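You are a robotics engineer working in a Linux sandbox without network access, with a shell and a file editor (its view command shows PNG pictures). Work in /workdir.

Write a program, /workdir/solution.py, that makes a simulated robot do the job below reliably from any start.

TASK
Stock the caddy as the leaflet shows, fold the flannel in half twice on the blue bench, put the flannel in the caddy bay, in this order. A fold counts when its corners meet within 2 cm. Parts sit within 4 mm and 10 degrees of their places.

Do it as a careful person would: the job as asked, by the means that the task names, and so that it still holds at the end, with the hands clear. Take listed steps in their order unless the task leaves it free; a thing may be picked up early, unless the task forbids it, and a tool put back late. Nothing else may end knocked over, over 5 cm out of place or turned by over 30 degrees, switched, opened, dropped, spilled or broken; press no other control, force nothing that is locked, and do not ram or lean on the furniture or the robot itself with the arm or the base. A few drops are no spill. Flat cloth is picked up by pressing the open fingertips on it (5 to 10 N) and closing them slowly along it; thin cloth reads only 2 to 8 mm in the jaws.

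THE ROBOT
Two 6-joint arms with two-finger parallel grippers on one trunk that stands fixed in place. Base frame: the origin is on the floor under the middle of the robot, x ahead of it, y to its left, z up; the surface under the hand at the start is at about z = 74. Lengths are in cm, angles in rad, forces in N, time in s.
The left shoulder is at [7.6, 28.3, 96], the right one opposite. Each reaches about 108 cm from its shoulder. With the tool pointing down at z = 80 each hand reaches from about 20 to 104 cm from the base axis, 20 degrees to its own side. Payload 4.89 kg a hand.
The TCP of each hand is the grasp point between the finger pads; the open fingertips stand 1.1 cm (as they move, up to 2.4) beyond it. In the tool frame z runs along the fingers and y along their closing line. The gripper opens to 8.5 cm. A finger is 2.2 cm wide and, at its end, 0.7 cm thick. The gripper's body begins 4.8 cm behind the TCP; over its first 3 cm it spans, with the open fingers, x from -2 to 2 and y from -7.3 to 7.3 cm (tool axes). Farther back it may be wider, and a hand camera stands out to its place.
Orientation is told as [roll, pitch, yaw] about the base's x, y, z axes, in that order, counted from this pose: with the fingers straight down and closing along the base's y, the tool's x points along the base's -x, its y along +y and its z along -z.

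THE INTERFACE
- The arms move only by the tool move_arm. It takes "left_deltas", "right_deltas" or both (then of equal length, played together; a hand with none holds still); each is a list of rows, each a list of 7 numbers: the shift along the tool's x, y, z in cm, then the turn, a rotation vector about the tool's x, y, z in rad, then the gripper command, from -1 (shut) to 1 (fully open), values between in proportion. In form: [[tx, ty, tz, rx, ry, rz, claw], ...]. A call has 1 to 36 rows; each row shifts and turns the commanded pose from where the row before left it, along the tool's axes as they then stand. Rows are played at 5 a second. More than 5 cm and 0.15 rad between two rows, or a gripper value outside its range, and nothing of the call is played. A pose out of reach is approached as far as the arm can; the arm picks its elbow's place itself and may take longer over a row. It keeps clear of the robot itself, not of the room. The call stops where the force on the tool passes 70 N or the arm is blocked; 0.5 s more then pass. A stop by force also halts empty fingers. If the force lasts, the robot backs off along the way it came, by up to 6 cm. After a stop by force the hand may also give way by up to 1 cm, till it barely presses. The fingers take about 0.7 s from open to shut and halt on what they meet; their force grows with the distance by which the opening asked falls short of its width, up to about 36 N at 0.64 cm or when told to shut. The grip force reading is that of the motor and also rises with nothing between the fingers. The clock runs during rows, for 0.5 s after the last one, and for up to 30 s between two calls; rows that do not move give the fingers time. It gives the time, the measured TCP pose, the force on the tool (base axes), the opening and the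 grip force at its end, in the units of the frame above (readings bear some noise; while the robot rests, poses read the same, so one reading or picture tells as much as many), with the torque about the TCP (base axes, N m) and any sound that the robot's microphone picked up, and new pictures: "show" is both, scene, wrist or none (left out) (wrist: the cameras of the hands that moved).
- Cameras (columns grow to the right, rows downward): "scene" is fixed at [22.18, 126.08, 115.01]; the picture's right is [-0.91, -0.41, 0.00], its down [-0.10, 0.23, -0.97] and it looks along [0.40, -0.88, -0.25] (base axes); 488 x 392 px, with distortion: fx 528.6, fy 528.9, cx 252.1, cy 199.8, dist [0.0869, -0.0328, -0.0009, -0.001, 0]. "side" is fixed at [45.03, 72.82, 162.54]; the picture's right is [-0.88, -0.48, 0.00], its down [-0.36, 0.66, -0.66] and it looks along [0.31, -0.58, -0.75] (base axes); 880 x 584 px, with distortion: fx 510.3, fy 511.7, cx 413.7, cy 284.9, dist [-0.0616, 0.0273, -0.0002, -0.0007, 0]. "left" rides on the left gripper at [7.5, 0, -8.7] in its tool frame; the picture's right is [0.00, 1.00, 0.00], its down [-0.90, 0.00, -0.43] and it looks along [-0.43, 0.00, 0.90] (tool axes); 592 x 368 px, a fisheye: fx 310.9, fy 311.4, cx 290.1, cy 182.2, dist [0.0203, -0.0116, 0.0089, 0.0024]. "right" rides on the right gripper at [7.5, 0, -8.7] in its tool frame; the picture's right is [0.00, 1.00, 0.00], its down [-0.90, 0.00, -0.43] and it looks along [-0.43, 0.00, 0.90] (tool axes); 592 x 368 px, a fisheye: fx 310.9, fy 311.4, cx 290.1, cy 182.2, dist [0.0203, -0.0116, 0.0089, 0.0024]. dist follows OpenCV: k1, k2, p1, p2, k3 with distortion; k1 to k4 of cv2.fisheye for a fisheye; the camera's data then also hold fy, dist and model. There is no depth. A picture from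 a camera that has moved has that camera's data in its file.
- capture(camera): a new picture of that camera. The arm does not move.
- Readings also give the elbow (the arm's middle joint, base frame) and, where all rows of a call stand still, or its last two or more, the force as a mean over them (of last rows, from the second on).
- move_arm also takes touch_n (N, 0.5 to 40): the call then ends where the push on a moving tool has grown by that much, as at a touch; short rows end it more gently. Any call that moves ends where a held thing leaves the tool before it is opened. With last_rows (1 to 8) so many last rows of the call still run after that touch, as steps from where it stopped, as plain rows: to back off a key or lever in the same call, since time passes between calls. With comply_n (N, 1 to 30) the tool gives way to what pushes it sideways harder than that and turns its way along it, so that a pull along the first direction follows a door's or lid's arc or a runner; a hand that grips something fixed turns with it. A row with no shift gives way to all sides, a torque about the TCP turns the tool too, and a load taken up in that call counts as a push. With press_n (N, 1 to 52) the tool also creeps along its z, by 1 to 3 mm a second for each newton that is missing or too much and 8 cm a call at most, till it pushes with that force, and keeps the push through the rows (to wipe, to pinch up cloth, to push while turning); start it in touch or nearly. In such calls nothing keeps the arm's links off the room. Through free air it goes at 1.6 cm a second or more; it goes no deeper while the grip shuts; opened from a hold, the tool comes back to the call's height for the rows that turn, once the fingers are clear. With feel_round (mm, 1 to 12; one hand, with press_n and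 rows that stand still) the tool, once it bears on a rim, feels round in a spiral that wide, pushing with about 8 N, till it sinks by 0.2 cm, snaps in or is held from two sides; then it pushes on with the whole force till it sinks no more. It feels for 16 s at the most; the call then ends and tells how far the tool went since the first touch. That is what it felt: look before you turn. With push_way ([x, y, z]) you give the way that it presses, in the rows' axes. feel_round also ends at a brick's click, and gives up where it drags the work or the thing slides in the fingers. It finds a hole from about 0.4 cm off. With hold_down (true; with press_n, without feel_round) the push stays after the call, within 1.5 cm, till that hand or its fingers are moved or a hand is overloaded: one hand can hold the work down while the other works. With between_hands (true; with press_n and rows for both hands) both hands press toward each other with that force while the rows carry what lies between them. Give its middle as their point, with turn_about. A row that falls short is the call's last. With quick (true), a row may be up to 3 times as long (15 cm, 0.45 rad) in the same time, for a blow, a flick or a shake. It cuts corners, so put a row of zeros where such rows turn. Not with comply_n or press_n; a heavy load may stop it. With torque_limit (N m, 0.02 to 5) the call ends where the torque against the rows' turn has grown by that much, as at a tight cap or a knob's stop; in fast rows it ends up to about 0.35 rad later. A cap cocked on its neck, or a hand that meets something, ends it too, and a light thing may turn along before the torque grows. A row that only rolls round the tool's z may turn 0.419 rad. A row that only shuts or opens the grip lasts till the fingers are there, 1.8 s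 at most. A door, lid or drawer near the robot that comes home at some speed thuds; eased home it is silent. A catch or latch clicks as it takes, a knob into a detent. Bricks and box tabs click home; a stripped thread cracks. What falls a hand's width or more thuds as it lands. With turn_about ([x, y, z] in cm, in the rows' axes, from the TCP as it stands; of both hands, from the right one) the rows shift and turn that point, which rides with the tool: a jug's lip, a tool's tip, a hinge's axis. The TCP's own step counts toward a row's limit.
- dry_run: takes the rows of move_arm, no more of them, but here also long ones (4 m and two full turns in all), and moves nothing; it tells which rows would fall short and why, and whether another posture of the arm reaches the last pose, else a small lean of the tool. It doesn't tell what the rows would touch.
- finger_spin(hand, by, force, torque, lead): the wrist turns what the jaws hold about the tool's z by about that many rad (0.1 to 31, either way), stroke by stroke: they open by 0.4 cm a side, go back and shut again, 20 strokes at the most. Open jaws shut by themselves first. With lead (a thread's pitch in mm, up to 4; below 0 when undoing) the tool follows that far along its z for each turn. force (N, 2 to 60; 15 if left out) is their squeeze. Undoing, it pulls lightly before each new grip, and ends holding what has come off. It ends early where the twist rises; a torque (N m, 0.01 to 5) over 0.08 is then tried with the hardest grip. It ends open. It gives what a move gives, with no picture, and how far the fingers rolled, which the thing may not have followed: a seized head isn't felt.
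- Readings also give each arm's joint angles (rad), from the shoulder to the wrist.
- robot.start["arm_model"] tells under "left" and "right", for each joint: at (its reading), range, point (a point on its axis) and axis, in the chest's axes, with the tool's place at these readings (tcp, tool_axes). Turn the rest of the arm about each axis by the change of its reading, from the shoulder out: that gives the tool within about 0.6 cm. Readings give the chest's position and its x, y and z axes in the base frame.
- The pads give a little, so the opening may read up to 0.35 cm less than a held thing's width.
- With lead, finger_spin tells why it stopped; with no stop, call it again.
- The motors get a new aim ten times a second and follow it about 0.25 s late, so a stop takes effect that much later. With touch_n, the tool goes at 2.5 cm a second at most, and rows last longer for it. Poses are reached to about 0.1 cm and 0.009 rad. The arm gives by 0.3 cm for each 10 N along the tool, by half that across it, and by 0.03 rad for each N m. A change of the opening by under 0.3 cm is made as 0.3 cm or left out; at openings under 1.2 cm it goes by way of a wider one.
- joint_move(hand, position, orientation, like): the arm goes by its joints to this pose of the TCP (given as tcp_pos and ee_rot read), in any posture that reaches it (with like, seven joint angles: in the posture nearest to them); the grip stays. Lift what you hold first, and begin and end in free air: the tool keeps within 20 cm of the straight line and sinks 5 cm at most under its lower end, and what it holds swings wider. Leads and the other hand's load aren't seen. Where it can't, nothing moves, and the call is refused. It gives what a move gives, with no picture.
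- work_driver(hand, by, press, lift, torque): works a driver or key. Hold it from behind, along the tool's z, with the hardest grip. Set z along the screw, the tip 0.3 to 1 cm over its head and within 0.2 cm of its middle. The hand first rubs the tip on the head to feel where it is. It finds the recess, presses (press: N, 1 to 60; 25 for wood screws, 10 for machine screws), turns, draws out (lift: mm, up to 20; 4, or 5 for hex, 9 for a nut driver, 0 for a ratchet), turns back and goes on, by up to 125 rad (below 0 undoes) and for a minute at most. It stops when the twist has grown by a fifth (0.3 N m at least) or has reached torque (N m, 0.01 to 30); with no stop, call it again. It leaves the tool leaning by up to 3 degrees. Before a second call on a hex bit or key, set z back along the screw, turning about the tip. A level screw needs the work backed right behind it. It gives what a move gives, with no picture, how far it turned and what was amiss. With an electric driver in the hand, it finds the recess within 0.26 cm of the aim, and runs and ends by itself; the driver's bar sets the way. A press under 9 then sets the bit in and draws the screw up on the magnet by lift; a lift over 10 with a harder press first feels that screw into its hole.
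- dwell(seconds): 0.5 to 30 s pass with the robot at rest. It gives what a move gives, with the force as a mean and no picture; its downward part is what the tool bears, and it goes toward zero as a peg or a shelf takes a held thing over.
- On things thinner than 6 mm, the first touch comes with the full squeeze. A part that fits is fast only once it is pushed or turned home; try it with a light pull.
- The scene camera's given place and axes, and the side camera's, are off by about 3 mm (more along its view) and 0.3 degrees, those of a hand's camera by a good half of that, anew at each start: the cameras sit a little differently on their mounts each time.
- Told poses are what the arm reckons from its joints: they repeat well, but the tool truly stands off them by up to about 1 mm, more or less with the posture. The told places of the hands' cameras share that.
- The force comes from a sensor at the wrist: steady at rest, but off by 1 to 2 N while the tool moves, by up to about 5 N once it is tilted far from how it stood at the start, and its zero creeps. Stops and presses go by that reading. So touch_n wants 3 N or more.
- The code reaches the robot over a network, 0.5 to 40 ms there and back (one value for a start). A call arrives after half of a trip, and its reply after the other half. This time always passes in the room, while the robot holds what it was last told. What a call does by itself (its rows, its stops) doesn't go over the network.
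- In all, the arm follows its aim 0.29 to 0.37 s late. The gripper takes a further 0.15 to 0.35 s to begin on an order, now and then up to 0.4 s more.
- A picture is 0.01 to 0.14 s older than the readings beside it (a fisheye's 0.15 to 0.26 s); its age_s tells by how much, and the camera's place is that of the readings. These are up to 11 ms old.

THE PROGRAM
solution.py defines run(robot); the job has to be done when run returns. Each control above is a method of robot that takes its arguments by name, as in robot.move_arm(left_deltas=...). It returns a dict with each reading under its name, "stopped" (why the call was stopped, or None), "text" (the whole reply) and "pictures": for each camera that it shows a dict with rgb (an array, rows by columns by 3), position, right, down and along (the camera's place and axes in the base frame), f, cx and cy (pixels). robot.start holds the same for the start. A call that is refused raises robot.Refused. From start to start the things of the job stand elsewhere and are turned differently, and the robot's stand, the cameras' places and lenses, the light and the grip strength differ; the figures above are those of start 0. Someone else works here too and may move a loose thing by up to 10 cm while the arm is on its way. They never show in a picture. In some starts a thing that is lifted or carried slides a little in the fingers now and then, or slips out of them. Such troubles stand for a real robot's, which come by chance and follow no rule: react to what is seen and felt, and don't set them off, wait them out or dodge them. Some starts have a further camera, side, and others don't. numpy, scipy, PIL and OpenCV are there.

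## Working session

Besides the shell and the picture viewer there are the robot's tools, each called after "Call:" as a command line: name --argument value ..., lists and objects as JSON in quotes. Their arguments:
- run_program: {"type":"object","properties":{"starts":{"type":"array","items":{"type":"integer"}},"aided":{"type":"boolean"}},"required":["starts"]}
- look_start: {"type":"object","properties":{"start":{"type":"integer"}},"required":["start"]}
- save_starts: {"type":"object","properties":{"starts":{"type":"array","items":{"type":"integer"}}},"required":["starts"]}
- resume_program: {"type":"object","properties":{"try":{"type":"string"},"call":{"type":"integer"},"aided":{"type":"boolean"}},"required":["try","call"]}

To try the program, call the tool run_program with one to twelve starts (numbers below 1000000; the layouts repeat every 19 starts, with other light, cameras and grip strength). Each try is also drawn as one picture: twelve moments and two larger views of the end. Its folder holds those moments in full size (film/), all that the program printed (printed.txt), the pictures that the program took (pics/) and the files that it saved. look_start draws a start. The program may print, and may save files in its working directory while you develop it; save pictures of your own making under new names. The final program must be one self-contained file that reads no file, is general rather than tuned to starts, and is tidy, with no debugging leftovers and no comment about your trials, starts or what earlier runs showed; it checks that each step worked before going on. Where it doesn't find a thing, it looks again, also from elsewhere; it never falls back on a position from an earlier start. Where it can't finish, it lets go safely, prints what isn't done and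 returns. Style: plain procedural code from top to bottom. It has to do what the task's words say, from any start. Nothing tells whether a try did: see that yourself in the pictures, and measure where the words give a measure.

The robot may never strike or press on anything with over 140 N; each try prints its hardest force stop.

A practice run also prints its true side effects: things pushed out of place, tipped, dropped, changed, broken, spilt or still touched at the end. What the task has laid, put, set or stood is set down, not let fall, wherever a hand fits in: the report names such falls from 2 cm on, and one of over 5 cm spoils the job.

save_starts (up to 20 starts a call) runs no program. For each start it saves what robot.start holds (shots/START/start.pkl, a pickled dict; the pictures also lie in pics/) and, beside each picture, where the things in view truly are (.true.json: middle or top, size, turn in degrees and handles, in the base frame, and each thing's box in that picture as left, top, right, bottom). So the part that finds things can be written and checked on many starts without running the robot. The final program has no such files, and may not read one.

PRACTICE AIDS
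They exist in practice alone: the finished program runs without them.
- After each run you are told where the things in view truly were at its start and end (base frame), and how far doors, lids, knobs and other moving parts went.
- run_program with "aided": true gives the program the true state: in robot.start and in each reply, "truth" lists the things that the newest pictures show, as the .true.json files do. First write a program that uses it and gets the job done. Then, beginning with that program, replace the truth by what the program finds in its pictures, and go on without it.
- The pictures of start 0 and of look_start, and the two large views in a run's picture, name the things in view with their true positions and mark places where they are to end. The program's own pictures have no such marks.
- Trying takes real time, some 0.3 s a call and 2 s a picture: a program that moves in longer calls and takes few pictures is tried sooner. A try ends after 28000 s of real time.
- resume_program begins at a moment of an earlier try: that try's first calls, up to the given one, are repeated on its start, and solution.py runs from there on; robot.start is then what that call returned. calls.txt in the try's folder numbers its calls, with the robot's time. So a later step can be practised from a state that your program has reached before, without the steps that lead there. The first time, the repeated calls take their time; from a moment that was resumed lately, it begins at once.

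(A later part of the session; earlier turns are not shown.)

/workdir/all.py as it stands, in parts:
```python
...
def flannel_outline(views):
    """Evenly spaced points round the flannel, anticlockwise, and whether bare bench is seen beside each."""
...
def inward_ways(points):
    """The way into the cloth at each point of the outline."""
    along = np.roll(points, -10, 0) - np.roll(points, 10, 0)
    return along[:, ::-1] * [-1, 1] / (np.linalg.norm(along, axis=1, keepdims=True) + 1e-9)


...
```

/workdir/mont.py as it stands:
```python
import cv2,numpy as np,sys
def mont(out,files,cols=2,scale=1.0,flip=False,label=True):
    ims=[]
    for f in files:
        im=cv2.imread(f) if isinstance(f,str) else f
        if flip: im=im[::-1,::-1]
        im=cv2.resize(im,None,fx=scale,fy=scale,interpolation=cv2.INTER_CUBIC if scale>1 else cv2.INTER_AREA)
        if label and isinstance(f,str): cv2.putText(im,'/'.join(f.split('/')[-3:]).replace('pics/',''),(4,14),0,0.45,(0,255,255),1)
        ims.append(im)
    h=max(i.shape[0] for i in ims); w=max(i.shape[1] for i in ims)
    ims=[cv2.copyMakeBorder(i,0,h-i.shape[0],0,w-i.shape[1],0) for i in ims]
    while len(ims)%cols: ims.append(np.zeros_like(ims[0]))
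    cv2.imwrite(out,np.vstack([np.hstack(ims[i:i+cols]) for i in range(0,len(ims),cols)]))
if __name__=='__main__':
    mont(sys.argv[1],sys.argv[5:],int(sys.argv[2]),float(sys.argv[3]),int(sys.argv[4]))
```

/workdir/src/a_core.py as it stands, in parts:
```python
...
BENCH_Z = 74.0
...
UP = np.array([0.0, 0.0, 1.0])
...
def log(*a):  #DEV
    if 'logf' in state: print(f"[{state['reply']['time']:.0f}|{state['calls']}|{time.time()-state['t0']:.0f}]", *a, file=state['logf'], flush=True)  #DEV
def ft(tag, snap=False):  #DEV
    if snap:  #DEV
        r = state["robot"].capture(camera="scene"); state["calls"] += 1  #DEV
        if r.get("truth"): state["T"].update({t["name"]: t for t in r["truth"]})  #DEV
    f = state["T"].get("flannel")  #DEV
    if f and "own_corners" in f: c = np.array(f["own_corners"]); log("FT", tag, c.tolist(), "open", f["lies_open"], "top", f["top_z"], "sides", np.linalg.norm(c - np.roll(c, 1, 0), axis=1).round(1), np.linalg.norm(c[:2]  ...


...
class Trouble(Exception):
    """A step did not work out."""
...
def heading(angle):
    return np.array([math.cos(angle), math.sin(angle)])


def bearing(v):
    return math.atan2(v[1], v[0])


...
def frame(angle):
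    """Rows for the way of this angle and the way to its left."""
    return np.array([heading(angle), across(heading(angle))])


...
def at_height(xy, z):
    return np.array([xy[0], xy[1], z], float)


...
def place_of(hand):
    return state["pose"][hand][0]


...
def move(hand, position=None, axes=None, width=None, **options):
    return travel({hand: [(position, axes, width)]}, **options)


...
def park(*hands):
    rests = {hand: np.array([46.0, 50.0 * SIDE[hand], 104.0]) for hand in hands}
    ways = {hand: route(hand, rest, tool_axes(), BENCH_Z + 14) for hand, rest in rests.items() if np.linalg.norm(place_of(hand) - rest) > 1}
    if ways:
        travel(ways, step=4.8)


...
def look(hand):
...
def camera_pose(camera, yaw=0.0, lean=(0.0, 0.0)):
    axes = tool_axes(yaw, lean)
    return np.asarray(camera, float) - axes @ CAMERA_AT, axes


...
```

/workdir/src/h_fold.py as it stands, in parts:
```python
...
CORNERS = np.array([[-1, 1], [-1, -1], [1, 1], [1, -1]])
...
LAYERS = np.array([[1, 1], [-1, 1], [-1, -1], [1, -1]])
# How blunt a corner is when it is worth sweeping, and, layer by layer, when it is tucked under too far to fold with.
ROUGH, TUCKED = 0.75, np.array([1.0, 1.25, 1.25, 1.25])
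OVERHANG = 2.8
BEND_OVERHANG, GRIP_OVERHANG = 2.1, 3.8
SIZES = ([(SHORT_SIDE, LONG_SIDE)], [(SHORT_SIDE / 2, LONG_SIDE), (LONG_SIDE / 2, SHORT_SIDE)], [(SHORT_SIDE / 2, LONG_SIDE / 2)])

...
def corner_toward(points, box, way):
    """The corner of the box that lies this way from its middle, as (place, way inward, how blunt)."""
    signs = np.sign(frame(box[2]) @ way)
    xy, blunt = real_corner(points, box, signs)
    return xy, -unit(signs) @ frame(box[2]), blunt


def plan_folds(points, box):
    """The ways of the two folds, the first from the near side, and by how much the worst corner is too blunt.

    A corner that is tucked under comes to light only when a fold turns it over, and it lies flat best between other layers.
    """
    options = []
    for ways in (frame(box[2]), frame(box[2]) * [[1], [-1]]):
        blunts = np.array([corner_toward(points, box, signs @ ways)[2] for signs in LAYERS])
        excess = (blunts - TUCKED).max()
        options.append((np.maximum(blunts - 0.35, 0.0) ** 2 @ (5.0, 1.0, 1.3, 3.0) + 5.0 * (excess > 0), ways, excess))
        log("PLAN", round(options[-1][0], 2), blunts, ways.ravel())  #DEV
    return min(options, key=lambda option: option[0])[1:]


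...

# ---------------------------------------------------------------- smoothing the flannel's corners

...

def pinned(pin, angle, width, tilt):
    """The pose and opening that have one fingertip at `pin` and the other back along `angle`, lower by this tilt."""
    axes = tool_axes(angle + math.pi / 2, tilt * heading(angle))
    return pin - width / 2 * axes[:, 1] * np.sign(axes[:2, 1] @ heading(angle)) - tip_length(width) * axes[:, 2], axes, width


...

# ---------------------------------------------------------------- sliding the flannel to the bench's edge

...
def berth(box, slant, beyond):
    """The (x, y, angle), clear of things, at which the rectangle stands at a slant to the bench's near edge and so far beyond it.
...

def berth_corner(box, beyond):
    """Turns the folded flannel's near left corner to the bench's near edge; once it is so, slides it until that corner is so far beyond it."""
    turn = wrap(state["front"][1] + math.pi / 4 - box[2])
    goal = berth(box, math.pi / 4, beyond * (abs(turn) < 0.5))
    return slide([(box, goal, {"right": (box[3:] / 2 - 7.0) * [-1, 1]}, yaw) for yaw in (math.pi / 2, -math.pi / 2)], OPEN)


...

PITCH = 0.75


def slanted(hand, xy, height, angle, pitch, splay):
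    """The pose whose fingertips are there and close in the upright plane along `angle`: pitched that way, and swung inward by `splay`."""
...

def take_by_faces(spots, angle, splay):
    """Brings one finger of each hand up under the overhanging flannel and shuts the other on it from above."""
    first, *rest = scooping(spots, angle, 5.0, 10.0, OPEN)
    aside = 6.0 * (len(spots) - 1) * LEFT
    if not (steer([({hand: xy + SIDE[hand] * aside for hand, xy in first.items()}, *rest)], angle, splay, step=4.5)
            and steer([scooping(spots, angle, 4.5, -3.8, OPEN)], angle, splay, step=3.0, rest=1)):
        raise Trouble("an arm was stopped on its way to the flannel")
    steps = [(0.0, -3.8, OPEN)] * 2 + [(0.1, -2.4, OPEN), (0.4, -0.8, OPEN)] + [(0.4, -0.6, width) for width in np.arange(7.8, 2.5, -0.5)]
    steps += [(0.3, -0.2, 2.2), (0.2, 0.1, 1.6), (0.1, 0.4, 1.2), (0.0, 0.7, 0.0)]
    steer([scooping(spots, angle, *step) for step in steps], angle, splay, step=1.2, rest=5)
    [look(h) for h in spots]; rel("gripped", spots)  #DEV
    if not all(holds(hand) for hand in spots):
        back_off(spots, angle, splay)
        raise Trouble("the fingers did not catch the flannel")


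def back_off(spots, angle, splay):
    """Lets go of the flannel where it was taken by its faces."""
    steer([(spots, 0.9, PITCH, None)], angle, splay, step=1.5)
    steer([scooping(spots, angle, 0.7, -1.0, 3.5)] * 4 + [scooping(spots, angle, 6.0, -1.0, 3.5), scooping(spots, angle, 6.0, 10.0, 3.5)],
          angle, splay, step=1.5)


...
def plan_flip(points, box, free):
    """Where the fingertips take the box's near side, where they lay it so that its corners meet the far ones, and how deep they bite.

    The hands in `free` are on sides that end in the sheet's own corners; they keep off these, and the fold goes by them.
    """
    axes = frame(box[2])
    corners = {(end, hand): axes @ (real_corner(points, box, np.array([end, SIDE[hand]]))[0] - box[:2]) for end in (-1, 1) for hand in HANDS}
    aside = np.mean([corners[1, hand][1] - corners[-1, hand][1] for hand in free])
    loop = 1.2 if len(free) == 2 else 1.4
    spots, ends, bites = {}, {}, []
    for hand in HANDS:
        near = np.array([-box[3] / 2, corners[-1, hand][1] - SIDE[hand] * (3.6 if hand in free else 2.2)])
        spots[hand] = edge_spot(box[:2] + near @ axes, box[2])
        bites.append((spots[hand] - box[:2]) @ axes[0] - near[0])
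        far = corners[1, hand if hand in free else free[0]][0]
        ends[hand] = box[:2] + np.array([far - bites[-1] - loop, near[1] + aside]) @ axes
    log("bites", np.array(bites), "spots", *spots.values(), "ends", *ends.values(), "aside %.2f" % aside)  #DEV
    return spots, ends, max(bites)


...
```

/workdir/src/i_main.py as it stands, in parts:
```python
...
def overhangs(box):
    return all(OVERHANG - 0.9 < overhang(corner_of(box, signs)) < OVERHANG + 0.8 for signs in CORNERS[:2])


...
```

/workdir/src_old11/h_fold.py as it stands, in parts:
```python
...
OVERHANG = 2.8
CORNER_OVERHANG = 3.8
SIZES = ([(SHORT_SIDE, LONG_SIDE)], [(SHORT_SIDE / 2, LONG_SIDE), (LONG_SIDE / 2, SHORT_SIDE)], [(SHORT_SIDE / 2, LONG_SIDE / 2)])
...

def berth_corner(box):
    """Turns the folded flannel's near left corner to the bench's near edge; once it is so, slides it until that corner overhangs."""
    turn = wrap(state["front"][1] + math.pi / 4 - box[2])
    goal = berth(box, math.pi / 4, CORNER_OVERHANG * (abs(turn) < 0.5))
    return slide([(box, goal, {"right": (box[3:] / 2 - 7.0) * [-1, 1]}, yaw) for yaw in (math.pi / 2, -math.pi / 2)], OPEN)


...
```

```bash
cd /workdir; cat > an5.py <<'E'
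import sys,re,glob,numpy as np
np.set_printoptions(precision=2,suppress=True,linewidth=220,sign=' ',floatmode='fixed')
num=lambda s:[float(x) for x in re.findall(r'-?\d+\.?\d*(?:e-?\d+)?',s)]
rows=[]
for d in sorted(sum([glob.glob('runs/%s_*'%k) for k in sys.argv[1:]],[])):
    last={}; cur=None
    for l in open(d+'/log.txt'):
        t=l.split('] ',1)[-1]
        m=re.match(r'FT (\w+) (\[\[.*?\]\])',t)
        if m:
            c=np.array(eval(m.group(2))); c[:,2]-=74; last[m.group(1)]=c
            if cur and m.group(1) in('gripped','top','down','opened','stroked') and m.group(1) not in cur: cur[m.group(1)]=c
            if cur and m.group(1)=='overview' and 'stroked' in cur:
                cur['after']=c; rows.append(cur); cur=None
        if t.startswith('ROUND'): folds=int(t.split()[3])
        if t.startswith('BOX'): box=num(t)[1:6]
        if t.startswith('bites'): v=num(t); cur=dict(run=d[5:],folds=folds,pre=last['overview'],bites=v[:2],spots=np.reshape(v[2:6],(2,2)),ends=np.reshape(v[6:10],(2,2)),box=box)
        if t.startswith('flip draw') and cur: cur['draw'],cur['pitch']=num(t)[:2]
        if t.startswith('shift') and cur: cur['shift']=np.array(num(t)[:2])
        if t.startswith('REL gripped') and cur: cur['w'+t.split()[2]]=num(t)[3]
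        if t.startswith('REL down') and cur: cur['down'+t.split()[2]]=num(t)
        if t.startswith('TROUBLE'): cur=None
import pickle; pickle.dump(rows,open('/tmp/flips.pkl','wb'))
for folds in (0,1):
  print('folds',folds)
  for r in rows:
    if r['folds']!=folds: continue
    p=r['pre']; o=np.argsort(p[:,0]); near,far=o[:2],o[2:]
    if folds==0: near=near[np.argsort(-p[near,1])]; far=far[np.argsort(-p[far,1])]
    s=''
    c=r['shift'][0]-np.clip(r['shift'][0],-.3,.3)
    for k in range(2):
        dg=(r['gripped']-p)[far[k],0]; dt=(r['top']-p)[far[k],0]+r['draw']; e=(r['after'][near[k]]-r['after'][far[k]]); 
        e2=r['after'][near[k],0]-r['down'][far[k],0]
        s+=' | grip %5.1f top %5.1f e %5.1f e-c %5.1f zt %.1f zb %.1f'%(dg,dt,e[0],e[0]-c,r['after'][near[k],2],r['top'][far[k],2])
    print(r['run'].ljust(12),'dr',int(r['draw']),'sh %5.2f'%r['shift'][0],s)
E
python3 an5.py 044 045 049 053
```

```text
folds 0
044_start73  dr 0 sh -0.29  | grip  -0.3 top  -0.3 e  -0.1 e-c  -0.1 zt 0.4 zb 1.6 | grip  -0.1 top  -0.1 e   1.3 e-c   1.3 zt 0.9 zb 0.1
044_start74  dr 0 sh -0.33  | grip  -0.3 top  -0.3 e   0.5 e-c   0.5 zt 0.6 zb 1.0 | grip  -0.5 top  -0.5 e  -0.9 e-c  -0.9 zt 2.1 zb 0.8
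044_start75  dr 0 sh  0.10  | grip   0.0 top   0.1 e   1.3 e-c   1.3 zt 1.3 zb 1.5 | grip   0.0 top   0.0 e  -0.5 e-c  -0.5 zt 1.8 zb 1.0
044_start76  dr 0 sh  0.18  | grip   0.1 top   0.1 e  -1.3 e-c  -1.3 zt 1.7 zb 0.9 | grip   0.1 top   0.1 e   0.0 e-c   0.0 zt 1.2 zb 1.3
044_start83  dr 1 sh  0.17  | grip   0.0 top   0.2 e   1.4 e-c   1.4 zt 0.3 zb 0.1 | grip  -0.3 top   0.0 e  -1.2 e-c  -1.2 zt 2.0 zb 0.1
044_start86  dr 0 sh -0.02  | grip   0.0 top  -0.1 e  -2.3 e-c  -2.3 zt 1.4 zb 0.1 | grip  -0.5 top  -0.6 e   1.7 e-c   1.7 zt 0.9 zb 0.9
044_start88  dr 0 sh -0.28  | grip  -0.1 top  -0.2 e  -1.9 e-c  -1.9 zt 1.9 zb 0.1 | grip  -0.6 top  -0.6 e   1.2 e-c   1.2 zt 1.1 zb 1.1
044_start89  dr 1 sh -0.58  | grip  -0.5 top  -0.3 e  -0.5 e-c  -0.2 zt 0.6 zb 0.1 | grip  -1.0 top  -0.9 e   0.8 e-c   1.1 zt 1.8 zb 0.1
045_start105 dr 0 sh  0.04  | grip   0.0 top   0.0 e  -0.4 e-c  -0.4 zt 0.3 zb 0.5 | grip   0.0 top   0.0 e  -0.3 e-c  -0.3 zt 0.7 zb 0.1
045_start90  dr 1 sh  0.39  | grip   0.0 top   0.2 e  -0.6 e-c  -0.7 zt 0.2 zb 1.1 | grip  -0.3 top  -0.2 e   1.0 e-c   0.9 zt 0.4 zb 0.9
045_start91  dr 0 sh  0.25  | grip   0.0 top   0.0 e  -0.9 e-c  -0.9 zt 0.3 zb 0.1 | grip   0.0 top   0.0 e   0.1 e-c   0.1 zt 0.9 zb 0.1
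045_start92  dr 1 sh -0.18  | grip  -0.5 top  -0.5 e   1.1 e-c   1.1 zt 0.4 zb 0.1 | grip  -0.1 top   0.2 e  -1.2 e-c  -1.2 zt 1.5 zb 0.1
045_start93  dr 0 sh -0.49  | grip  -0.8 top  -0.9 e  -0.2 e-c  -0.0 zt 2.0 zb 0.1 | grip   0.0 top   0.0 e  -0.3 e-c  -0.1 zt 0.5 zb 0.1
045_start95  dr 1 sh -0.50  | grip  -0.8 top  -0.7 e   1.2 e-c   1.4 zt 0.1 zb 1.0 | grip  -0.2 top  -0.2 e   1.5 e-c   1.7 zt 2.6 zb 0.1
049_start101 dr 0 sh  0.18  | grip   0.0 top   0.0 e   1.3 e-c   1.3 zt 1.0 zb 2.2 | grip   0.0 top  -0.1 e  -0.2 e-c  -0.2 zt 0.3 zb 0.1
049_start101 dr 0 sh  0.13  | grip  -0.2 top  -0.2 e   0.2 e-c   0.2 zt 1.6 zb 1.1 | grip  -0.2 top  -0.2 e  -0.7 e-c  -0.7 zt 0.4 zb 1.2
049_start102 dr 0 sh -0.30  | grip  -0.5 top  -0.4 e  -0.9 e-c  -0.9 zt 2.0 zb 2.0 | grip  -0.1 top  -0.1 e  -0.1 e-c  -0.1 zt 0.4 zb 0.7
049_start107 dr 1 sh  0.01  | grip  -0.4 top  -0.4 e   0.4 e-c   0.4 zt 2.0 zb 1.8 | grip  -0.1 top   0.1 e  -0.5 e-c  -0.5 zt 1.4 zb 0.2
049_start96  dr 0 sh -0.47  | grip  -0.7 top  -0.7 e   1.9 e-c   2.1 zt 0.7 zb 1.6 | grip  -0.2 top  -0.2 e  -0.1 e-c   0.1 zt 0.4 zb 0.9
049_start96  dr 0 sh -0.85  | grip  -0.2 top  -0.2 e   0.6 e-c   1.1 zt 1.6 zb 1.0 | grip  -1.1 top  -1.1 e   1.3 e-c   1.8 zt 1.5 zb 0.1
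049_start97  dr 0 sh  0.03  | grip  -0.1 top  -0.1 e  -1.9 e-c  -1.9 zt 1.7 zb 0.1 | grip   0.0 top   0.0 e  -0.3 e-c  -0.3 zt 0.7 zb 0.1
049_start98  dr 1 sh -0.51  | grip  -0.4 top  -0.3 e  -0.2 e-c   0.0 zt 3.0 zb 0.1 | grip  -0.7 top  -0.6 e  -0.7 e-c  -0.5 zt 1.9 zb 0.5
049_start99  dr 0 sh  0.09  | grip   0.0 top   0.0 e   0.5 e-c   0.5 zt 0.7 zb 1.1 | grip  -0.3 top  -0.3 e  -0.1 e-c  -0.1 zt 1.3 zb 0.1
053_start109 dr 1 sh -0.11  | grip  -1.0 top  -1.0 e   1.6 e-c   1.6 zt 1.8 zb 1.0 | grip  -0.1 top   0.0 e   0.2 e-c   0.2 zt 0.2 zb 1.3
053_start110 dr 0 sh  0.26  | grip  -0.2 top  -0.2 e  -0.4 e-c  -0.4 zt 1.0 zb 0.1 | grip  -0.3 top  -0.3 e  -0.1 e-c  -0.1 zt 0.3 zb 0.4
053_start111 dr 0 sh -0.13  | grip  -0.1 top  -0.1 e   0.4 e-c   0.4 zt 2.0 zb 0.2 | grip  -0.2 top  -0.2 e   0.2 e-c   0.2 zt 0.8 zb 0.7
053_start112 dr 0 sh -0.14  | grip  -0.2 top  -0.2 e   0.1 e-c   0.1 zt 0.6 zb 0.4 | grip  -0.2 top  -0.2 e   0.6 e-c   0.6 zt 1.4 zb 0.1
053_start113 dr 0 sh -0.13  | grip  -0.2 top  -0.2 e   0.7 e-c   0.7 zt 0.1 zb 1.9 | grip   0.0 top   0.0 e  -0.7 e-c  -0.7 zt 1.4 zb 0.7
053_start114 dr 0 sh -0.44  | grip  -0.9 top  -0.9 e   1.0 e-c   1.1 zt 1.5 zb 1.0 | grip  -0.2 top  -0.3 e   0.9 e-c   1.0 zt 0.1 zb 0.7
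053_start115 dr 0 sh -0.13  | grip  -0.3 top  -0.3 e  -1.1 e-c  -1.1 zt 0.5 zb 0.9 | grip  -0.1 top   0.0 e   0.3 e-c   0.3 zt 0.2 zb 1.5
053_start115 dr 0 sh -0.46  | grip  -0.6 top  -0.6 e   0.0 e-c   0.2 zt 2.1 zb 1.3 | grip  -0.1 top  -0.1 e  -0.1 e-c   0.1 zt 0.5 zb 1.4
053_start116 dr 0 sh -0.09  | grip   0.0 top   0.0 e  -1.1 e-c  -1.1 zt 1.6 zb 0.5 | grip   0.0 top   0.0 e  -0.3 e-c  -0.3 zt 1.5 zb 0.1
folds 1
044_start73  dr 0 sh -0.08  | grip   0.0 top   0.0 e   6.8 e-c   6.8 zt 0.1 zb 0.3 | grip   0.0 top   0.0 e  -0.7 e-c  -0.7 zt 1.7 zb 1.1
044_start74  dr 0 sh -0.50  | grip  -0.4 top  -0.4 e   1.9 e-c   2.1 zt 0.7 zb 2.1 | grip  -0.3 top  -0.3 e   1.0 e-c   1.2 zt 0.9 zb 0.2
044_start75  dr 0 sh -0.02  | grip  -0.2 top  -0.2 e   0.4 e-c   0.4 zt 1.2 zb 1.8 | grip  -0.2 top  -0.2 e  -0.5 e-c  -0.5 zt 1.2 zb 0.6
044_start76  dr 0 sh  0.08  | grip  -0.2 top  -0.2 e   0.5 e-c   0.5 zt 0.5 zb 1.5 | grip  -0.2 top  -0.1 e  -0.3 e-c  -0.3 zt 0.5 zb 0.6
044_start83  dr 0 sh -0.06  | grip  -0.2 top  -0.2 e   1.0 e-c   1.0 zt 1.5 zb 2.0 | grip  -0.2 top  -0.2 e  -1.3 e-c  -1.3 zt 2.2 zb 0.1
044_start86  dr 1 sh -0.16  | grip  -0.5 top  -0.4 e   0.9 e-c   0.9 zt 0.9 zb 1.6 | grip  -0.5 top  -0.3 e   0.9 e-c   0.9 zt 1.3 zb 0.1
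044_start88  dr 1 sh -0.17  | grip  -0.4 top  -0.2 e  -0.2 e-c  -0.2 zt 1.3 zb 1.9 | grip  -0.5 top  -0.3 e   1.7 e-c   1.7 zt 0.9 zb 0.1
044_start89  dr 1 sh -0.13  | grip  -0.3 top  -0.4 e   0.6 e-c   0.6 zt 1.2 zb 0.6 | grip  -0.3 top  -0.4 e   0.2 e-c   0.2 zt 1.7 zb 0.1
045_start105 dr 2 sh  0.06  | grip  -0.2 top   0.1 e   0.6 e-c   0.6 zt 0.9 zb 0.1 | grip  -0.2 top   0.1 e  -0.8 e-c  -0.8 zt 2.5 zb 0.2
045_start90  dr 0 sh -0.26  | grip  -0.4 top  -0.4 e   0.5 e-c   0.5 zt 0.5 zb 0.5 | grip  -0.5 top  -0.5 e  -0.2 e-c  -0.2 zt 0.3 zb 0.2
045_start91  dr 0 sh -0.18  | grip  -0.2 top  -0.2 e   0.5 e-c   0.5 zt 0.4 zb 0.1 | grip  -0.4 top  -0.4 e  -0.2 e-c  -0.2 zt 1.3 zb 0.3
045_start92  dr 0 sh  0.02  | grip   0.0 top   0.0 e   0.3 e-c   0.3 zt 0.2 zb 0.9 | grip   0.0 top   0.0 e  -1.1 e-c  -1.1 zt 1.1 zb 0.1
045_start93  dr 0 sh -0.71  | grip  -0.6 top  -0.6 e   1.4 e-c   1.8 zt 0.2 zb 1.4 | grip  -0.6 top  -0.6 e  -0.3 e-c   0.1 zt 1.5 zb 0.1
045_start95  dr 0 sh  0.03  | grip  -0.1 top  -0.1 e   0.6 e-c   0.6 zt 0.2 zb 0.1 | grip  -0.2 top  -0.2 e  -2.6 e-c  -2.6 zt 1.9 zb 0.4
049_start101 dr 0 sh -0.18  | grip  -0.3 top  -0.3 e   1.0 e-c   1.0 zt 0.2 zb 0.3 | grip  -0.2 top  -0.2 e  -1.4 e-c  -1.4 zt 0.6 zb 0.1
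049_start101 dr 0 sh -0.21  | grip  -0.4 top  -0.4 e   0.6 e-c   0.6 zt 0.6 zb 0.4 | grip  -0.4 top  -0.4 e  -0.4 e-c  -0.4 zt 0.9 zb 0.3
049_start102 dr 1 sh -0.22  | grip  -0.2 top   0.0 e   0.6 e-c   0.6 zt 0.2 zb 0.3 | grip  -0.3 top   0.0 e  -0.5 e-c  -0.5 zt 0.3 zb 0.1
049_start107 dr 0 sh  0.00  | grip  -0.3 top  -0.3 e   0.4 e-c   0.4 zt 0.6 zb 1.2 | grip  -0.3 top  -0.3 e  -0.3 e-c  -0.3 zt 0.8 zb 0.1
049_start96  dr 0 sh -0.56  | grip  -0.5 top  -0.6 e   0.5 e-c   0.8 zt 0.4 zb 0.1 | grip  -0.5 top  -0.6 e   0.3 e-c   0.6 zt 0.7 zb 0.3
049_start96  dr 0 sh -0.36  | grip  -0.4 top  -0.4 e   0.7 e-c   0.8 zt 0.7 zb 1.3 | grip  -0.4 top  -0.4 e  -0.3 e-c  -0.2 zt 2.0 zb 0.6
049_start97  dr 0 sh -0.23  | grip  -0.3 top  -0.3 e   0.8 e-c   0.8 zt 1.7 zb 1.7 | grip  -0.3 top  -0.4 e  -1.4 e-c  -1.4 zt 2.9 zb 0.1
049_start98  dr 0 sh -0.27  | grip  -0.3 top  -0.2 e   1.3 e-c   1.3 zt 0.5 zb 1.9 | grip  -0.2 top  -0.2 e  -0.7 e-c  -0.7 zt 1.6 zb 0.2
049_start99  dr 0 sh -0.37  | grip  -0.3 top  -0.3 e   0.0 e-c   0.1 zt 0.8 zb 0.5 | grip  -0.4 top  -0.4 e  -0.3 e-c  -0.2 zt 0.4 zb 0.8
053_start109 dr 0 sh -0.18  | grip  -0.3 top  -0.3 e   1.7 e-c   1.7 zt 0.7 zb 1.0 | grip  -0.3 top  -0.3 e  -1.0 e-c  -1.0 zt 0.3 zb 0.1
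053_start110 dr 0 sh -0.03  | grip  -0.3 top  -0.3 e   0.4 e-c   0.4 zt 0.3 zb 0.1 | grip  -0.2 top  -0.2 e  -2.1 e-c  -2.1 zt 1.7 zb 0.1
053_start111 dr 0 sh -0.62  | grip  -0.3 top  -0.4 e   1.3 e-c   1.6 zt 0.6 zb 0.6 | grip  -0.3 top  -0.4 e  -1.8 e-c  -1.5 zt 1.9 zb 0.6
053_start112 dr 0 sh -0.31  | grip  -0.1 top  -0.1 e   0.9 e-c   0.9 zt 0.2 zb 0.9 | grip  -0.1 top  -0.1 e  -0.5 e-c  -0.5 zt 1.0 zb 0.1
053_start113 dr 0 sh -0.37  | grip  -0.4 top  -0.4 e   1.0 e-c   1.1 zt 0.8 zb 0.1 | grip  -0.4 top  -0.4 e  -1.0 e-c  -0.9 zt 0.3 zb 0.1
053_start114 dr 0 sh -0.53  | grip  -0.6 top  -0.7 e   0.4 e-c   0.6 zt 0.3 zb 0.1 | grip  -0.5 top  -0.5 e  -0.2 e-c   0.0 zt 1.1 zb 0.4
053_start115 dr 0 sh -0.21  | grip  -0.2 top  -0.2 e   1.0 e-c   1.0 zt 1.0 zb 0.5 | grip  -0.2 top  -0.2 e  -0.7 e-c  -0.7 zt 1.6 zb 0.1
053_start115 dr 0 sh -0.18  | grip  -0.2 top  -0.2 e   1.3 e-c   1.3 zt 1.2 zb 0.4 | grip  -0.2 top  -0.2 e  -0.3 e-c  -0.3 zt 1.3 zb 0.5
053_start116 dr 0 sh -0.22  | grip  -0.3 top  -0.2 e   0.6 e-c   0.6 zt 0.9 zb 1.3 | grip  -0.2 top  -0.2 e  -0.4 e-c  -0.4 zt 1.8 zb 0.1
```

```bash
cd /workdir; cat src/e_flannel.py
```

```text
# ---------------------------------------------------------------- seeing the flannel

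SHORT_SIDE, LONG_SIDE = 29.1, 33.1
STRIDE = 0.1
INSET = 4.0


def flannel_mask(view):
    """The flannel's pixels beside the caddy and the block, whose wood looks like the flannel's sheen."""
    warm = view["colour"][..., 0] - view["colour"][..., 2]
    level = np.maximum(cv2.dilate(warm, disc(4)), 0.5 * np.exp(view["light"]))
    solid = (warm > 0.45 * level) | (view["red"] - view["blue"] > 0.9)
    orange = cv2.morphologyEx(coloured(view, "flannel").astype(np.uint8), cv2.MORPH_OPEN, disc(2)) > 0
    block = clouds_of("block", state["block"]["middle"], state["block"]["axes"])
    wood = hull_mask(view, caddy_clouds() + block, 2) | ((view["red"] < 0.45) & (view["light"] > 0.1))
    pale = cv2.morphologyEx(((view["red"] > 0.46) & (view["blue"] < -0.25) & ~wood).astype(np.uint8), cv2.MORPH_OPEN, disc(2))
    labels, count = ndimage.label(solid & (cv2.dilate(pale | orange, disc(5)) > 0) & view["seen"] & ~wood)
    votes = np.bincount(labels[orange & (view["red"] > 0.62)], minlength=count + 1) * (np.arange(count + 1) > 0)
    return ndimage.binary_fill_holes(labels == votes.argmax()) & (votes.max() > 60)


def flannel_outline(views):
    """Evenly spaced points round the flannel, anticlockwise, and whether bare bench is seen beside each."""
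    masks = [flannel_mask(view) for view in views]
    spots = np.vstack([on_level(view, np.argwhere(mask)[::9, ::-1], BENCH_Z) for view, mask in zip(views, masks)])
    if len(spots) < 30:
        raise Trouble("the flannel is not in sight")
    origin = np.median(spots, 0) - [35.0, 35.0, -0.1]
    cells = origin + STRIDE * np.stack([*np.mgrid[:700, :700], np.zeros((700, 700))], -1)
    cloth, bare = False, False
    for view, mask in zip(views, masks):
        pixels = project(view, cells)
        share = sample(cv2.GaussianBlur(mask.astype(np.float32), (0, 0), 0.7), pixels)
        blue = cv2.dilate(((view["red"] - view["blue"] < 0.25) & (view["light"] > -0.9) & view["seen"]).astype(np.uint8), disc(3))
        clear = cv2.erode(view["seen"].astype(np.uint8), disc(4), borderValue=0)
        cloth, bare = cloth | (share > 0.5), bare | ((share <= 0.5) & (sample(blue & clear, pixels) > 0.5))
    sheet = largest((cv2.morphologyEx(cloth.astype(np.uint8), cv2.MORPH_CLOSE, disc(10)) > 0) & ~bare).astype(np.uint8)
    if sheet.sum() * STRIDE ** 2 < 10:
        raise Trouble("the flannel is not in sight")
    border = max(cv2.findContours(sheet, cv2.RETR_EXTERNAL, cv2.CHAIN_APPROX_NONE)[0], key=len)[:, 0]
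    if cv2.contourArea(border, True) > 0:
        border = border[::-1]
    real = sample(cv2.dilate(bare.astype(np.uint8), disc(2)), border)
    points = origin[:2] + STRIDE * ndimage.gaussian_filter1d(border[:, ::-1].astype(float), 1.5, axis=0, mode="wrap")
    run = np.r_[0, np.cumsum(np.linalg.norm(np.diff(points, axis=0), axis=1))]
    even = np.arange(0, run[-1], STRIDE)
    return np.stack([np.interp(even, run, axis) for axis in points.T], 1), np.interp(even, run, real) > 0.99


def fit_line(points):
    """A point on the line, its direction from the first point to the last, and the scatter about it."""
    middle = points.mean(0)
    _, sizes, directions = np.linalg.svd(points - middle, full_matrices=False)
    return middle, directions[0] * np.sign(directions[0] @ (points[-1] - points[0])), sizes[1] / math.sqrt(len(points))


def straight_run(points, real, index, way, skip):
    """The line that the outline follows from `skip` points past the index on, and for how long."""
    cells = (index + way * np.arange(skip, 300)) % len(points)
    line, length = fit_line(points[cells[:20]]), 20
    for end in range(25, len(cells), 5):
        longer = fit_line(points[cells[:end]])
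        stray = abs((points[cells[end]] - longer[0]) @ across(longer[1]))
        if longer[2] > 0.06 + 0.0012 * end or stray > 0.25 + 0.003 * end or not real[cells[end]]:
            break
        line, length = longer if end <= 70 else line, end
    return (*line, (skip + length) * STRIDE, real[cells[:20]].mean())


def corner_at(points, real, index, skip):
    """The corner that two straight runs make round this point, or None."""
    first, out, rough, length, seen = straight_run(points, real, index, 1, skip)
    second, home, other_rough, other_length, other_seen = straight_run(points, real, index, -1, skip)
    angle = wrap(bearing(home) - bearing(out))
    if not 0.6 < angle < 2.3 or min(seen, other_seen) < 0.7 or not real[index]:
        return None
    apex = first + out * np.linalg.solve(np.array([out, -home]).T, second - first)[0]
    inward = unit(out + home)
    blunt = ((points[(index + np.arange(-20, 21)) % len(points)] - apex) @ inward).min()
    score = (0.1 * min(length, 8) + 0.1 * min(other_length, 8) - 2.0 * abs(angle - math.pi / 2)
             - 0.6 * abs(blunt - 0.25) - 3.0 * (rough + other_rough) - 0.01 * (skip - 8))
    return {"apex": apex, "tip": apex + (blunt - 0.2) * inward, "inward": inward, "arms": (out, home),
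            "lengths": (length, other_length), "angle": angle, "blunt": blunt, "score": score}


def find_corners(points, real):
    """Places where the outline looks like a corner of the sheet, the likeliest first."""
    back, ahead = points - np.roll(points, 25, 0), np.roll(points, -25, 0) - points
    turn = wrap(np.arctan2(ahead[:, 1], ahead[:, 0]) - np.arctan2(back[:, 1], back[:, 0]))
    corners = []
    for index in np.nonzero((turn == ndimage.maximum_filter1d(turn, 41, mode="wrap")) & (turn > 0.7))[0]:
        fits = [corner for corner in (corner_at(points, real, index, skip) for skip in (8, 22)) if corner]
        corners += sorted(fits, key=lambda corner: -corner["score"])[:1]
    return sorted(corners, key=lambda corner: -corner["score"])


def inward_ways(points):
    """The way into the cloth at each point of the outline."""
    along = np.roll(points, -10, 0) - np.roll(points, 10, 0)
    return along[:, ::-1] * [-1, 1] / (np.linalg.norm(along, axis=1, keepdims=True) + 1e-9)


def find_edges(points, real):
    """Edges of the sheet that the outline follows from a corner on.

    Each has a spot (xy, way inward) beside the corner and one as far along as it shows, and how far these are from the corners.
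    """
    inward = inward_ways(points)
    corners = [corner for corner in find_corners(points, real) if corner["score"] > -0.4 and abs(corner["angle"] - math.pi / 2) < 0.4]
    edges = []
    for corner, index in ((corner, index) for corner in corners for index in (0, 1)):
        arm = corner["arms"][index]
        normal = across(arm) * (1 - 2 * index)
        run, off = (points - corner["apex"]) @ arm, (points - corner["apex"]) @ normal
        follows = real & (np.abs(off) < 0.7 + 0.08 * run) & (inward @ normal > 0.85) & (run < LONG_SIDE + 1)
        steady = ndimage.uniform_filter1d(follows.astype(float), 25, mode="wrap") > 0.9
        if not (steady & (np.abs(run - INSET) < 1.0)).any():
            continue
        covered = np.histogram(run[follows], np.arange(0.0, LONG_SIDE + 2))[0] > 4
        shown = max((np.arange(1, len(covered) + 1) * covered)[np.cumsum(covered) > 0.75 * np.arange(len(covered))], default=0)
        gaps = [(other, other["apex"] - corner["apex"]) for other in corners]
        ends = [other for other, gap in gaps if SHORT_SIDE - 2.5 < np.linalg.norm(gap) < min(LONG_SIDE + 1, shown + INSET)
                and min(unit(gap) @ arm, -unit(gap) @ other["arms"][1 - index]) > 0.97]
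        aims = [corner["apex"] + INSET * arm, corner["apex"] + min(shown - 1.3, max(SHORT_SIDE - INSET, shown - INSET + 0.5)) * arm]
        if ends:
            aims[1] = ends[0]["apex"] + INSET * ends[0]["arms"][1 - index]
        picks = [np.argmin(np.linalg.norm(points - aim, axis=1) + 100 * ~steady) for aim in aims]
        insets = [np.linalg.norm(points[pick] - end["apex"]) for pick, end in zip(picks, [corner] + ends)]
        whole = len(insets) == 2 and max(insets) < INSET + 1.5
        edges.append({"spots": [(points[pick], unit(inward[pick] + normal)) for pick in picks], "insets": insets, "whole": whole,
                      "span": np.linalg.norm(points[picks[0]] - points[picks[1]]),
                      "score": min(end["score"] for end in [corner] + (ends[:1] if whole else []))})
    return edges


def note_room(views):
    """Maps the things on the bench other than the flannel."""
    cloth = np.any([to_map(view, flannel_mask(view)) > 0.5 for view in views], 0)
    free = bare_bench(views) | (cv2.dilate(cloth.astype(np.uint8), disc(2)) > 0)
    sightings = np.sum([to_map(view, cv2.erode(view["seen"].astype(np.uint8), disc(3), borderValue=0)) > 0.5 for view in views], 0)
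    state["free"] = free | (state.get("free", sightings == 0) & (sightings < 2))
    note_things(state["free"])


def find_flannel():
    views = survey()
    note_room(views)
    state["flannel"] = flannel_outline(views)[0].mean(0)


def find_front():
    """Looks down on the bench's near edge. Keeps a point on it and the angle from there onto the bench."""
    x = MAP_XY[state["top"]][:, 0].min() + 4.0
    travel({hand: route(hand, *camera_pose([x, 16.0 * SIDE[hand], BENCH_Z + 36.0], 0.0, -0.25 * AHEAD), BENCH_Z + 16, OPEN) for hand in HANDS},
           step=4.8, rest=2)
    points = np.zeros((0, 2))
    for view in map(look, HANDS):
        blue, other = (to_map(view, mask) > 0.5 for mask in (view["bench"], view["seen"] & ~view["bench"] & ~flannel_mask(view)))
        step = blue[4:] & blue[2:-2] & other[1:-3] & other[:-4] & (np.abs(state["inside"][2:-2]) < 2.5)
        points = np.vstack([points, MAP_XY[2:-2][step] - CELL / 2 * AHEAD])
    points = points[(np.abs(points[:, 1]) < 40) & (points[:, 0] < x + 1)]
    if len(points) < 80:
        raise Trouble("the bench's near edge is not in sight")
    offset, slope = least_squares(lambda line: line[0] + line[1] * points[:, 1] - points[:, 0], [np.median(points[:, 0]), 0.0],
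                                  loss="cauchy", f_scale=0.2).x
    state["front"] = offset * AHEAD, -math.atan(slope)
    log("front", len(points), state["front"])  #DEV


def overhang(xy):
    """How far this place is beyond the bench's near edge."""
    point, angle = state["front"]
    return (point - xy) @ heading(angle)


def watching_pose(hand, xy, distance):
    """A pose that has this place in the middle of the picture's free part."""
    for lean in np.arange(0.0, 1.0, 0.05):
        axes = tool_axes(0.0, lean * outward(hand, xy))
        position = at_height(xy, BENCH_Z) - distance * axes @ unit([-0.3, 0.0, 1.0]) - axes @ CAMERA_AT
        if spare_reach(hand, position, axes) > 1.5:
            return position, axes
    raise Trouble("a place on the bench is out of reach")


def overview():
    """The flannel's outline as both hands see it from above."""
    for _ in range(3):
        xy = state["flannel"]
        goals = {hand: watching_pose(hand, [xy[0], np.clip(xy[1] + 11 * SIDE[hand], *sorted((-10 * SIDE[hand], 50 * SIDE[hand])))], 45.0)
                 for hand in HANDS}
        travel({hand: [(*goals[hand], OPEN)] for hand in HANDS}, step=4.8, rest=2)
        views = [look(hand) for hand in HANDS]
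        try:
            points, real = flannel_outline(views)
        except Trouble:
            views = survey()
            points, real = flannel_outline(views)
        state["flannel"] = (points.min(0) + points.max(0)) / 2
        if np.linalg.norm(state["flannel"] - xy) < 7:
            break
    note_room(views)
    ft("overview")  #DEV
    return points, real
```

```bash
cd /workdir; cat sv.py; grep -n "look\|FT top" runs/053_start109/log.txt | sed -n '/FT top/,+2p' | cut -c1-60; python3 sv.py 2 1.0 053_start109:407,408 053_start109:471,472
```

```text
import sys,pickle,cv2,numpy as np,glob
from mont import mont
# sv.py cols scale RUN:n,n RUN:n ...   shows pictures by call number
ims=[]
for a in sys.argv[3:]:
    d,ns=a.split(':')
    for n in ns.split(','):
        p=pickle.load(open(f'runs/{d}/v{int(n):04d}.pkl','rb'))[0]
        i=cv2.convertScaleAbs(np.ascontiguousarray(np.asarray(p['rgb'])[:,:,::-1]),alpha=1.3); cv2.putText(i,d[-7:]+':'+n,(4,18),0,0.65,(0,255,255),2); ims.append(i)
mont('v/a.png',ims,int(sys.argv[1]),float(sys.argv[2]))
610:[726|406|1035] FT top [[85.1, -19.3, 75.3], [74.2, -19.6
613:[726|407|1036]    look left
614:[726|408|1037]    look right
728:[830|470|1207] FT top [[77.0, -10.5, 85.2], [77.0, -10.3
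731:[830|471|1208]    look left
732:[830|472|1209]    look right
```

View /workdir/v/a.png

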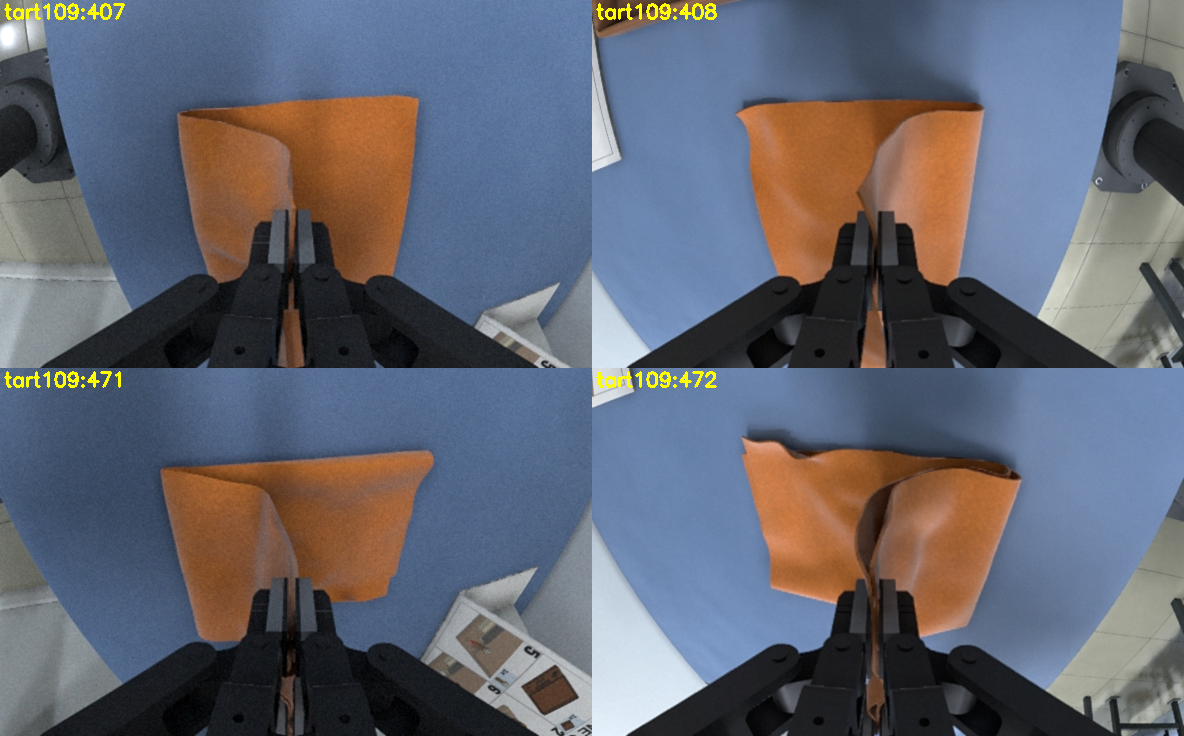

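```bash
cd /workdir; python3 - <<'E'
import re
s=open('src/h_fold.py').read()
# drop the wipe
a=s.index("def pinned("); b=s.index("# ---------------------------------------------------------------- sliding the flannel")
s=s[:a]+s[b:]
s=s.replace("OVERHANG = 2.8\nBEND_OVERHANG, GRIP_OVERHANG = 2.1, 3.8\n","OVERHANG, CORNER_OVERHANG = 2.8, 3.8\n").replace("GRIP_OVERHANG","CORNER_OVERHANG")
s=s.replace('''def berth_corner(box, beyond):
    """Turns the folded flannel's near left corner to the bench's near edge; once it is so, slides it until that corner is so far beyond it."""''','''def berth_corner(box):
    """Turns the folded flannel's near left corner to the bench's near edge; once it is so, slides it until that corner overhangs."""''')
s=s.replace("berth(box, math.pi / 4, beyond * (abs(turn) < 0.5))","berth(box, math.pi / 4, CORNER_OVERHANG * (abs(turn) < 0.5))")
s=s.replace("np.array([1.0, 1.25, 1.25, 1.25])","np.array([1.0, 1.25, 1.25, 1.0])")
a=s.index("def plan_folds("); b=s.index("# ---------------------------------------------------------------- smoothing")
s=s[:a]+'''def far_curls(box):
    """Looks at the far corners from low down, where a tip that curls up seems to reach beyond its place. Gives how far, left and right."""
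    way = heading(box[2])
    camera = at_height(box[:2] + (box[3] / 2 - 20.0) * way, BENCH_Z + 12.0)
    park("right")
    move("left", *camera_pose(camera, box[2], 0.6 * way), 0.0, step=4.8, rest=2)
    points, curls = flannel_outline([look("left")])[0], []
    move("left", place_of("left") + 10.0 * UP)
    for corner in (corner_of(box, signs) for signs in CORNERS[2:]):
        beyond, aside = frame(bearing(corner - camera[:2])) @ (points - corner).T
        curls.append(beyond[np.abs(aside) < 1.5].max(initial=-3.0))
    log("CURLS", np.array(curls)); ft("curls")  #DEV
    return curls


def plan_folds(points, box):
    """The ways of the two folds, the first from the near side, and by how much the corners fall short of being fit for them.

    One far corner ends on top and turned over: it lies snug if it curls up now, but stands up if it curls under.
    """
    options = []
    for ways, curl in zip((frame(box[2]) * [[1], [-1]], frame(box[2])), far_curls(box)):
        blunts = np.array([corner_toward(points, box, signs @ ways)[2] for signs in LAYERS])
        excess = max((blunts - TUCKED).max(), 0.3 * (curl < CURLED))
        options.append((np.maximum(blunts - 0.35, 0.0) ** 2 @ (4.0, 1.0, 1.3, 3.0) + 5.0 * (excess > 0) - min(curl, 1.5), ways, excess))
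        log("PLAN", round(options[-1][0], 2), blunts, ways.ravel(), round(curl, 2), round(excess, 2))  #DEV
    return min(options, key=lambda option: option[0])[1:]


def corner_shift(points, real, hand, corner):
    """How far the outline round this corner has moved, by a new picture from this hand."""
    seen, seen_real = flannel_outline([look(hand)])
    part = real & (np.linalg.norm(points - corner, axis=1) < 8.0)
    normals, shift = inward_ways(points)[part], np.zeros(2)
    alike = normals @ inward_ways(seen)[seen_real].T > 0.9
    for slack in (3.0, 1.5, 0.8):
        gaps = np.linalg.norm(points[part, None] + shift - seen[seen_real], axis=-1) + 99 * ~alike
        found = gaps.min(1, initial=99) < slack
        if found.sum() < 30:
            raise Trouble("the flannel is not where it was")
        moves = (seen[seen_real][gaps.argmin(1)] - points[part])[found]
        shift = least_squares(lambda shift: np.r_[((moves - shift) * normals[found]).sum(1), shift], shift, loss="soft_l1", f_scale=0.15).x
    log("shift", hand, shift, found.sum(), len(found))  #DEV
    return shift


'''+s[b:]
s=s.replace("OVERHANG, CORNER_OVERHANG = 2.8","# How far a tip that curls up seems to reach beyond its place, at the least.\nCURLED = 0.3\nOVERHANG, CORNER_OVERHANG = 2.8")
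s=s.replace("    loop = 1.2 if len(free) == 2 else 1.4\n","").replace("far - bites[-1] - loop,","far - bites[-1] - LOOP,").replace("PITCH = 0.75\n","PITCH = 0.75\n# The length that the bend of a fold takes up.\nLOOP = 1.0\n")
open('src/h_fold.py','w').write(s)
print(s[s.index("def take_by_faces"):s.index("def back_off")])
E
```

```text
def take_by_faces(spots, angle, splay):
    """Brings one finger of each hand up under the overhanging flannel and shuts the other on it from above."""
    first, *rest = scooping(spots, angle, 5.0, 10.0, OPEN)
    aside = 6.0 * (len(spots) - 1) * LEFT
    if not (steer([({hand: xy + SIDE[hand] * aside for hand, xy in first.items()}, *rest)], angle, splay, step=4.5)
            and steer([scooping(spots, angle, 4.5, -3.8, OPEN)], angle, splay, step=3.0, rest=1)):
        raise Trouble("an arm was stopped on its way to the flannel")
    steps = [(0.0, -3.8, OPEN)] * 2 + [(0.1, -2.4, OPEN), (0.4, -0.8, OPEN)] + [(0.4, -0.6, width) for width in np.arange(7.8, 2.5, -0.5)]
    steps += [(0.3, -0.2, 2.2), (0.2, 0.1, 1.6), (0.1, 0.4, 1.2), (0.0, 0.7, 0.0)]
    steer([scooping(spots, angle, *step) for step in steps], angle, splay, step=1.2, rest=5)
    [look(h) for h in spots]; rel("gripped", spots)  #DEV
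    if not all(holds(hand) for hand in spots):
        back_off(spots, angle, splay)
        raise Trouble("the fingers did not catch the flannel")
```

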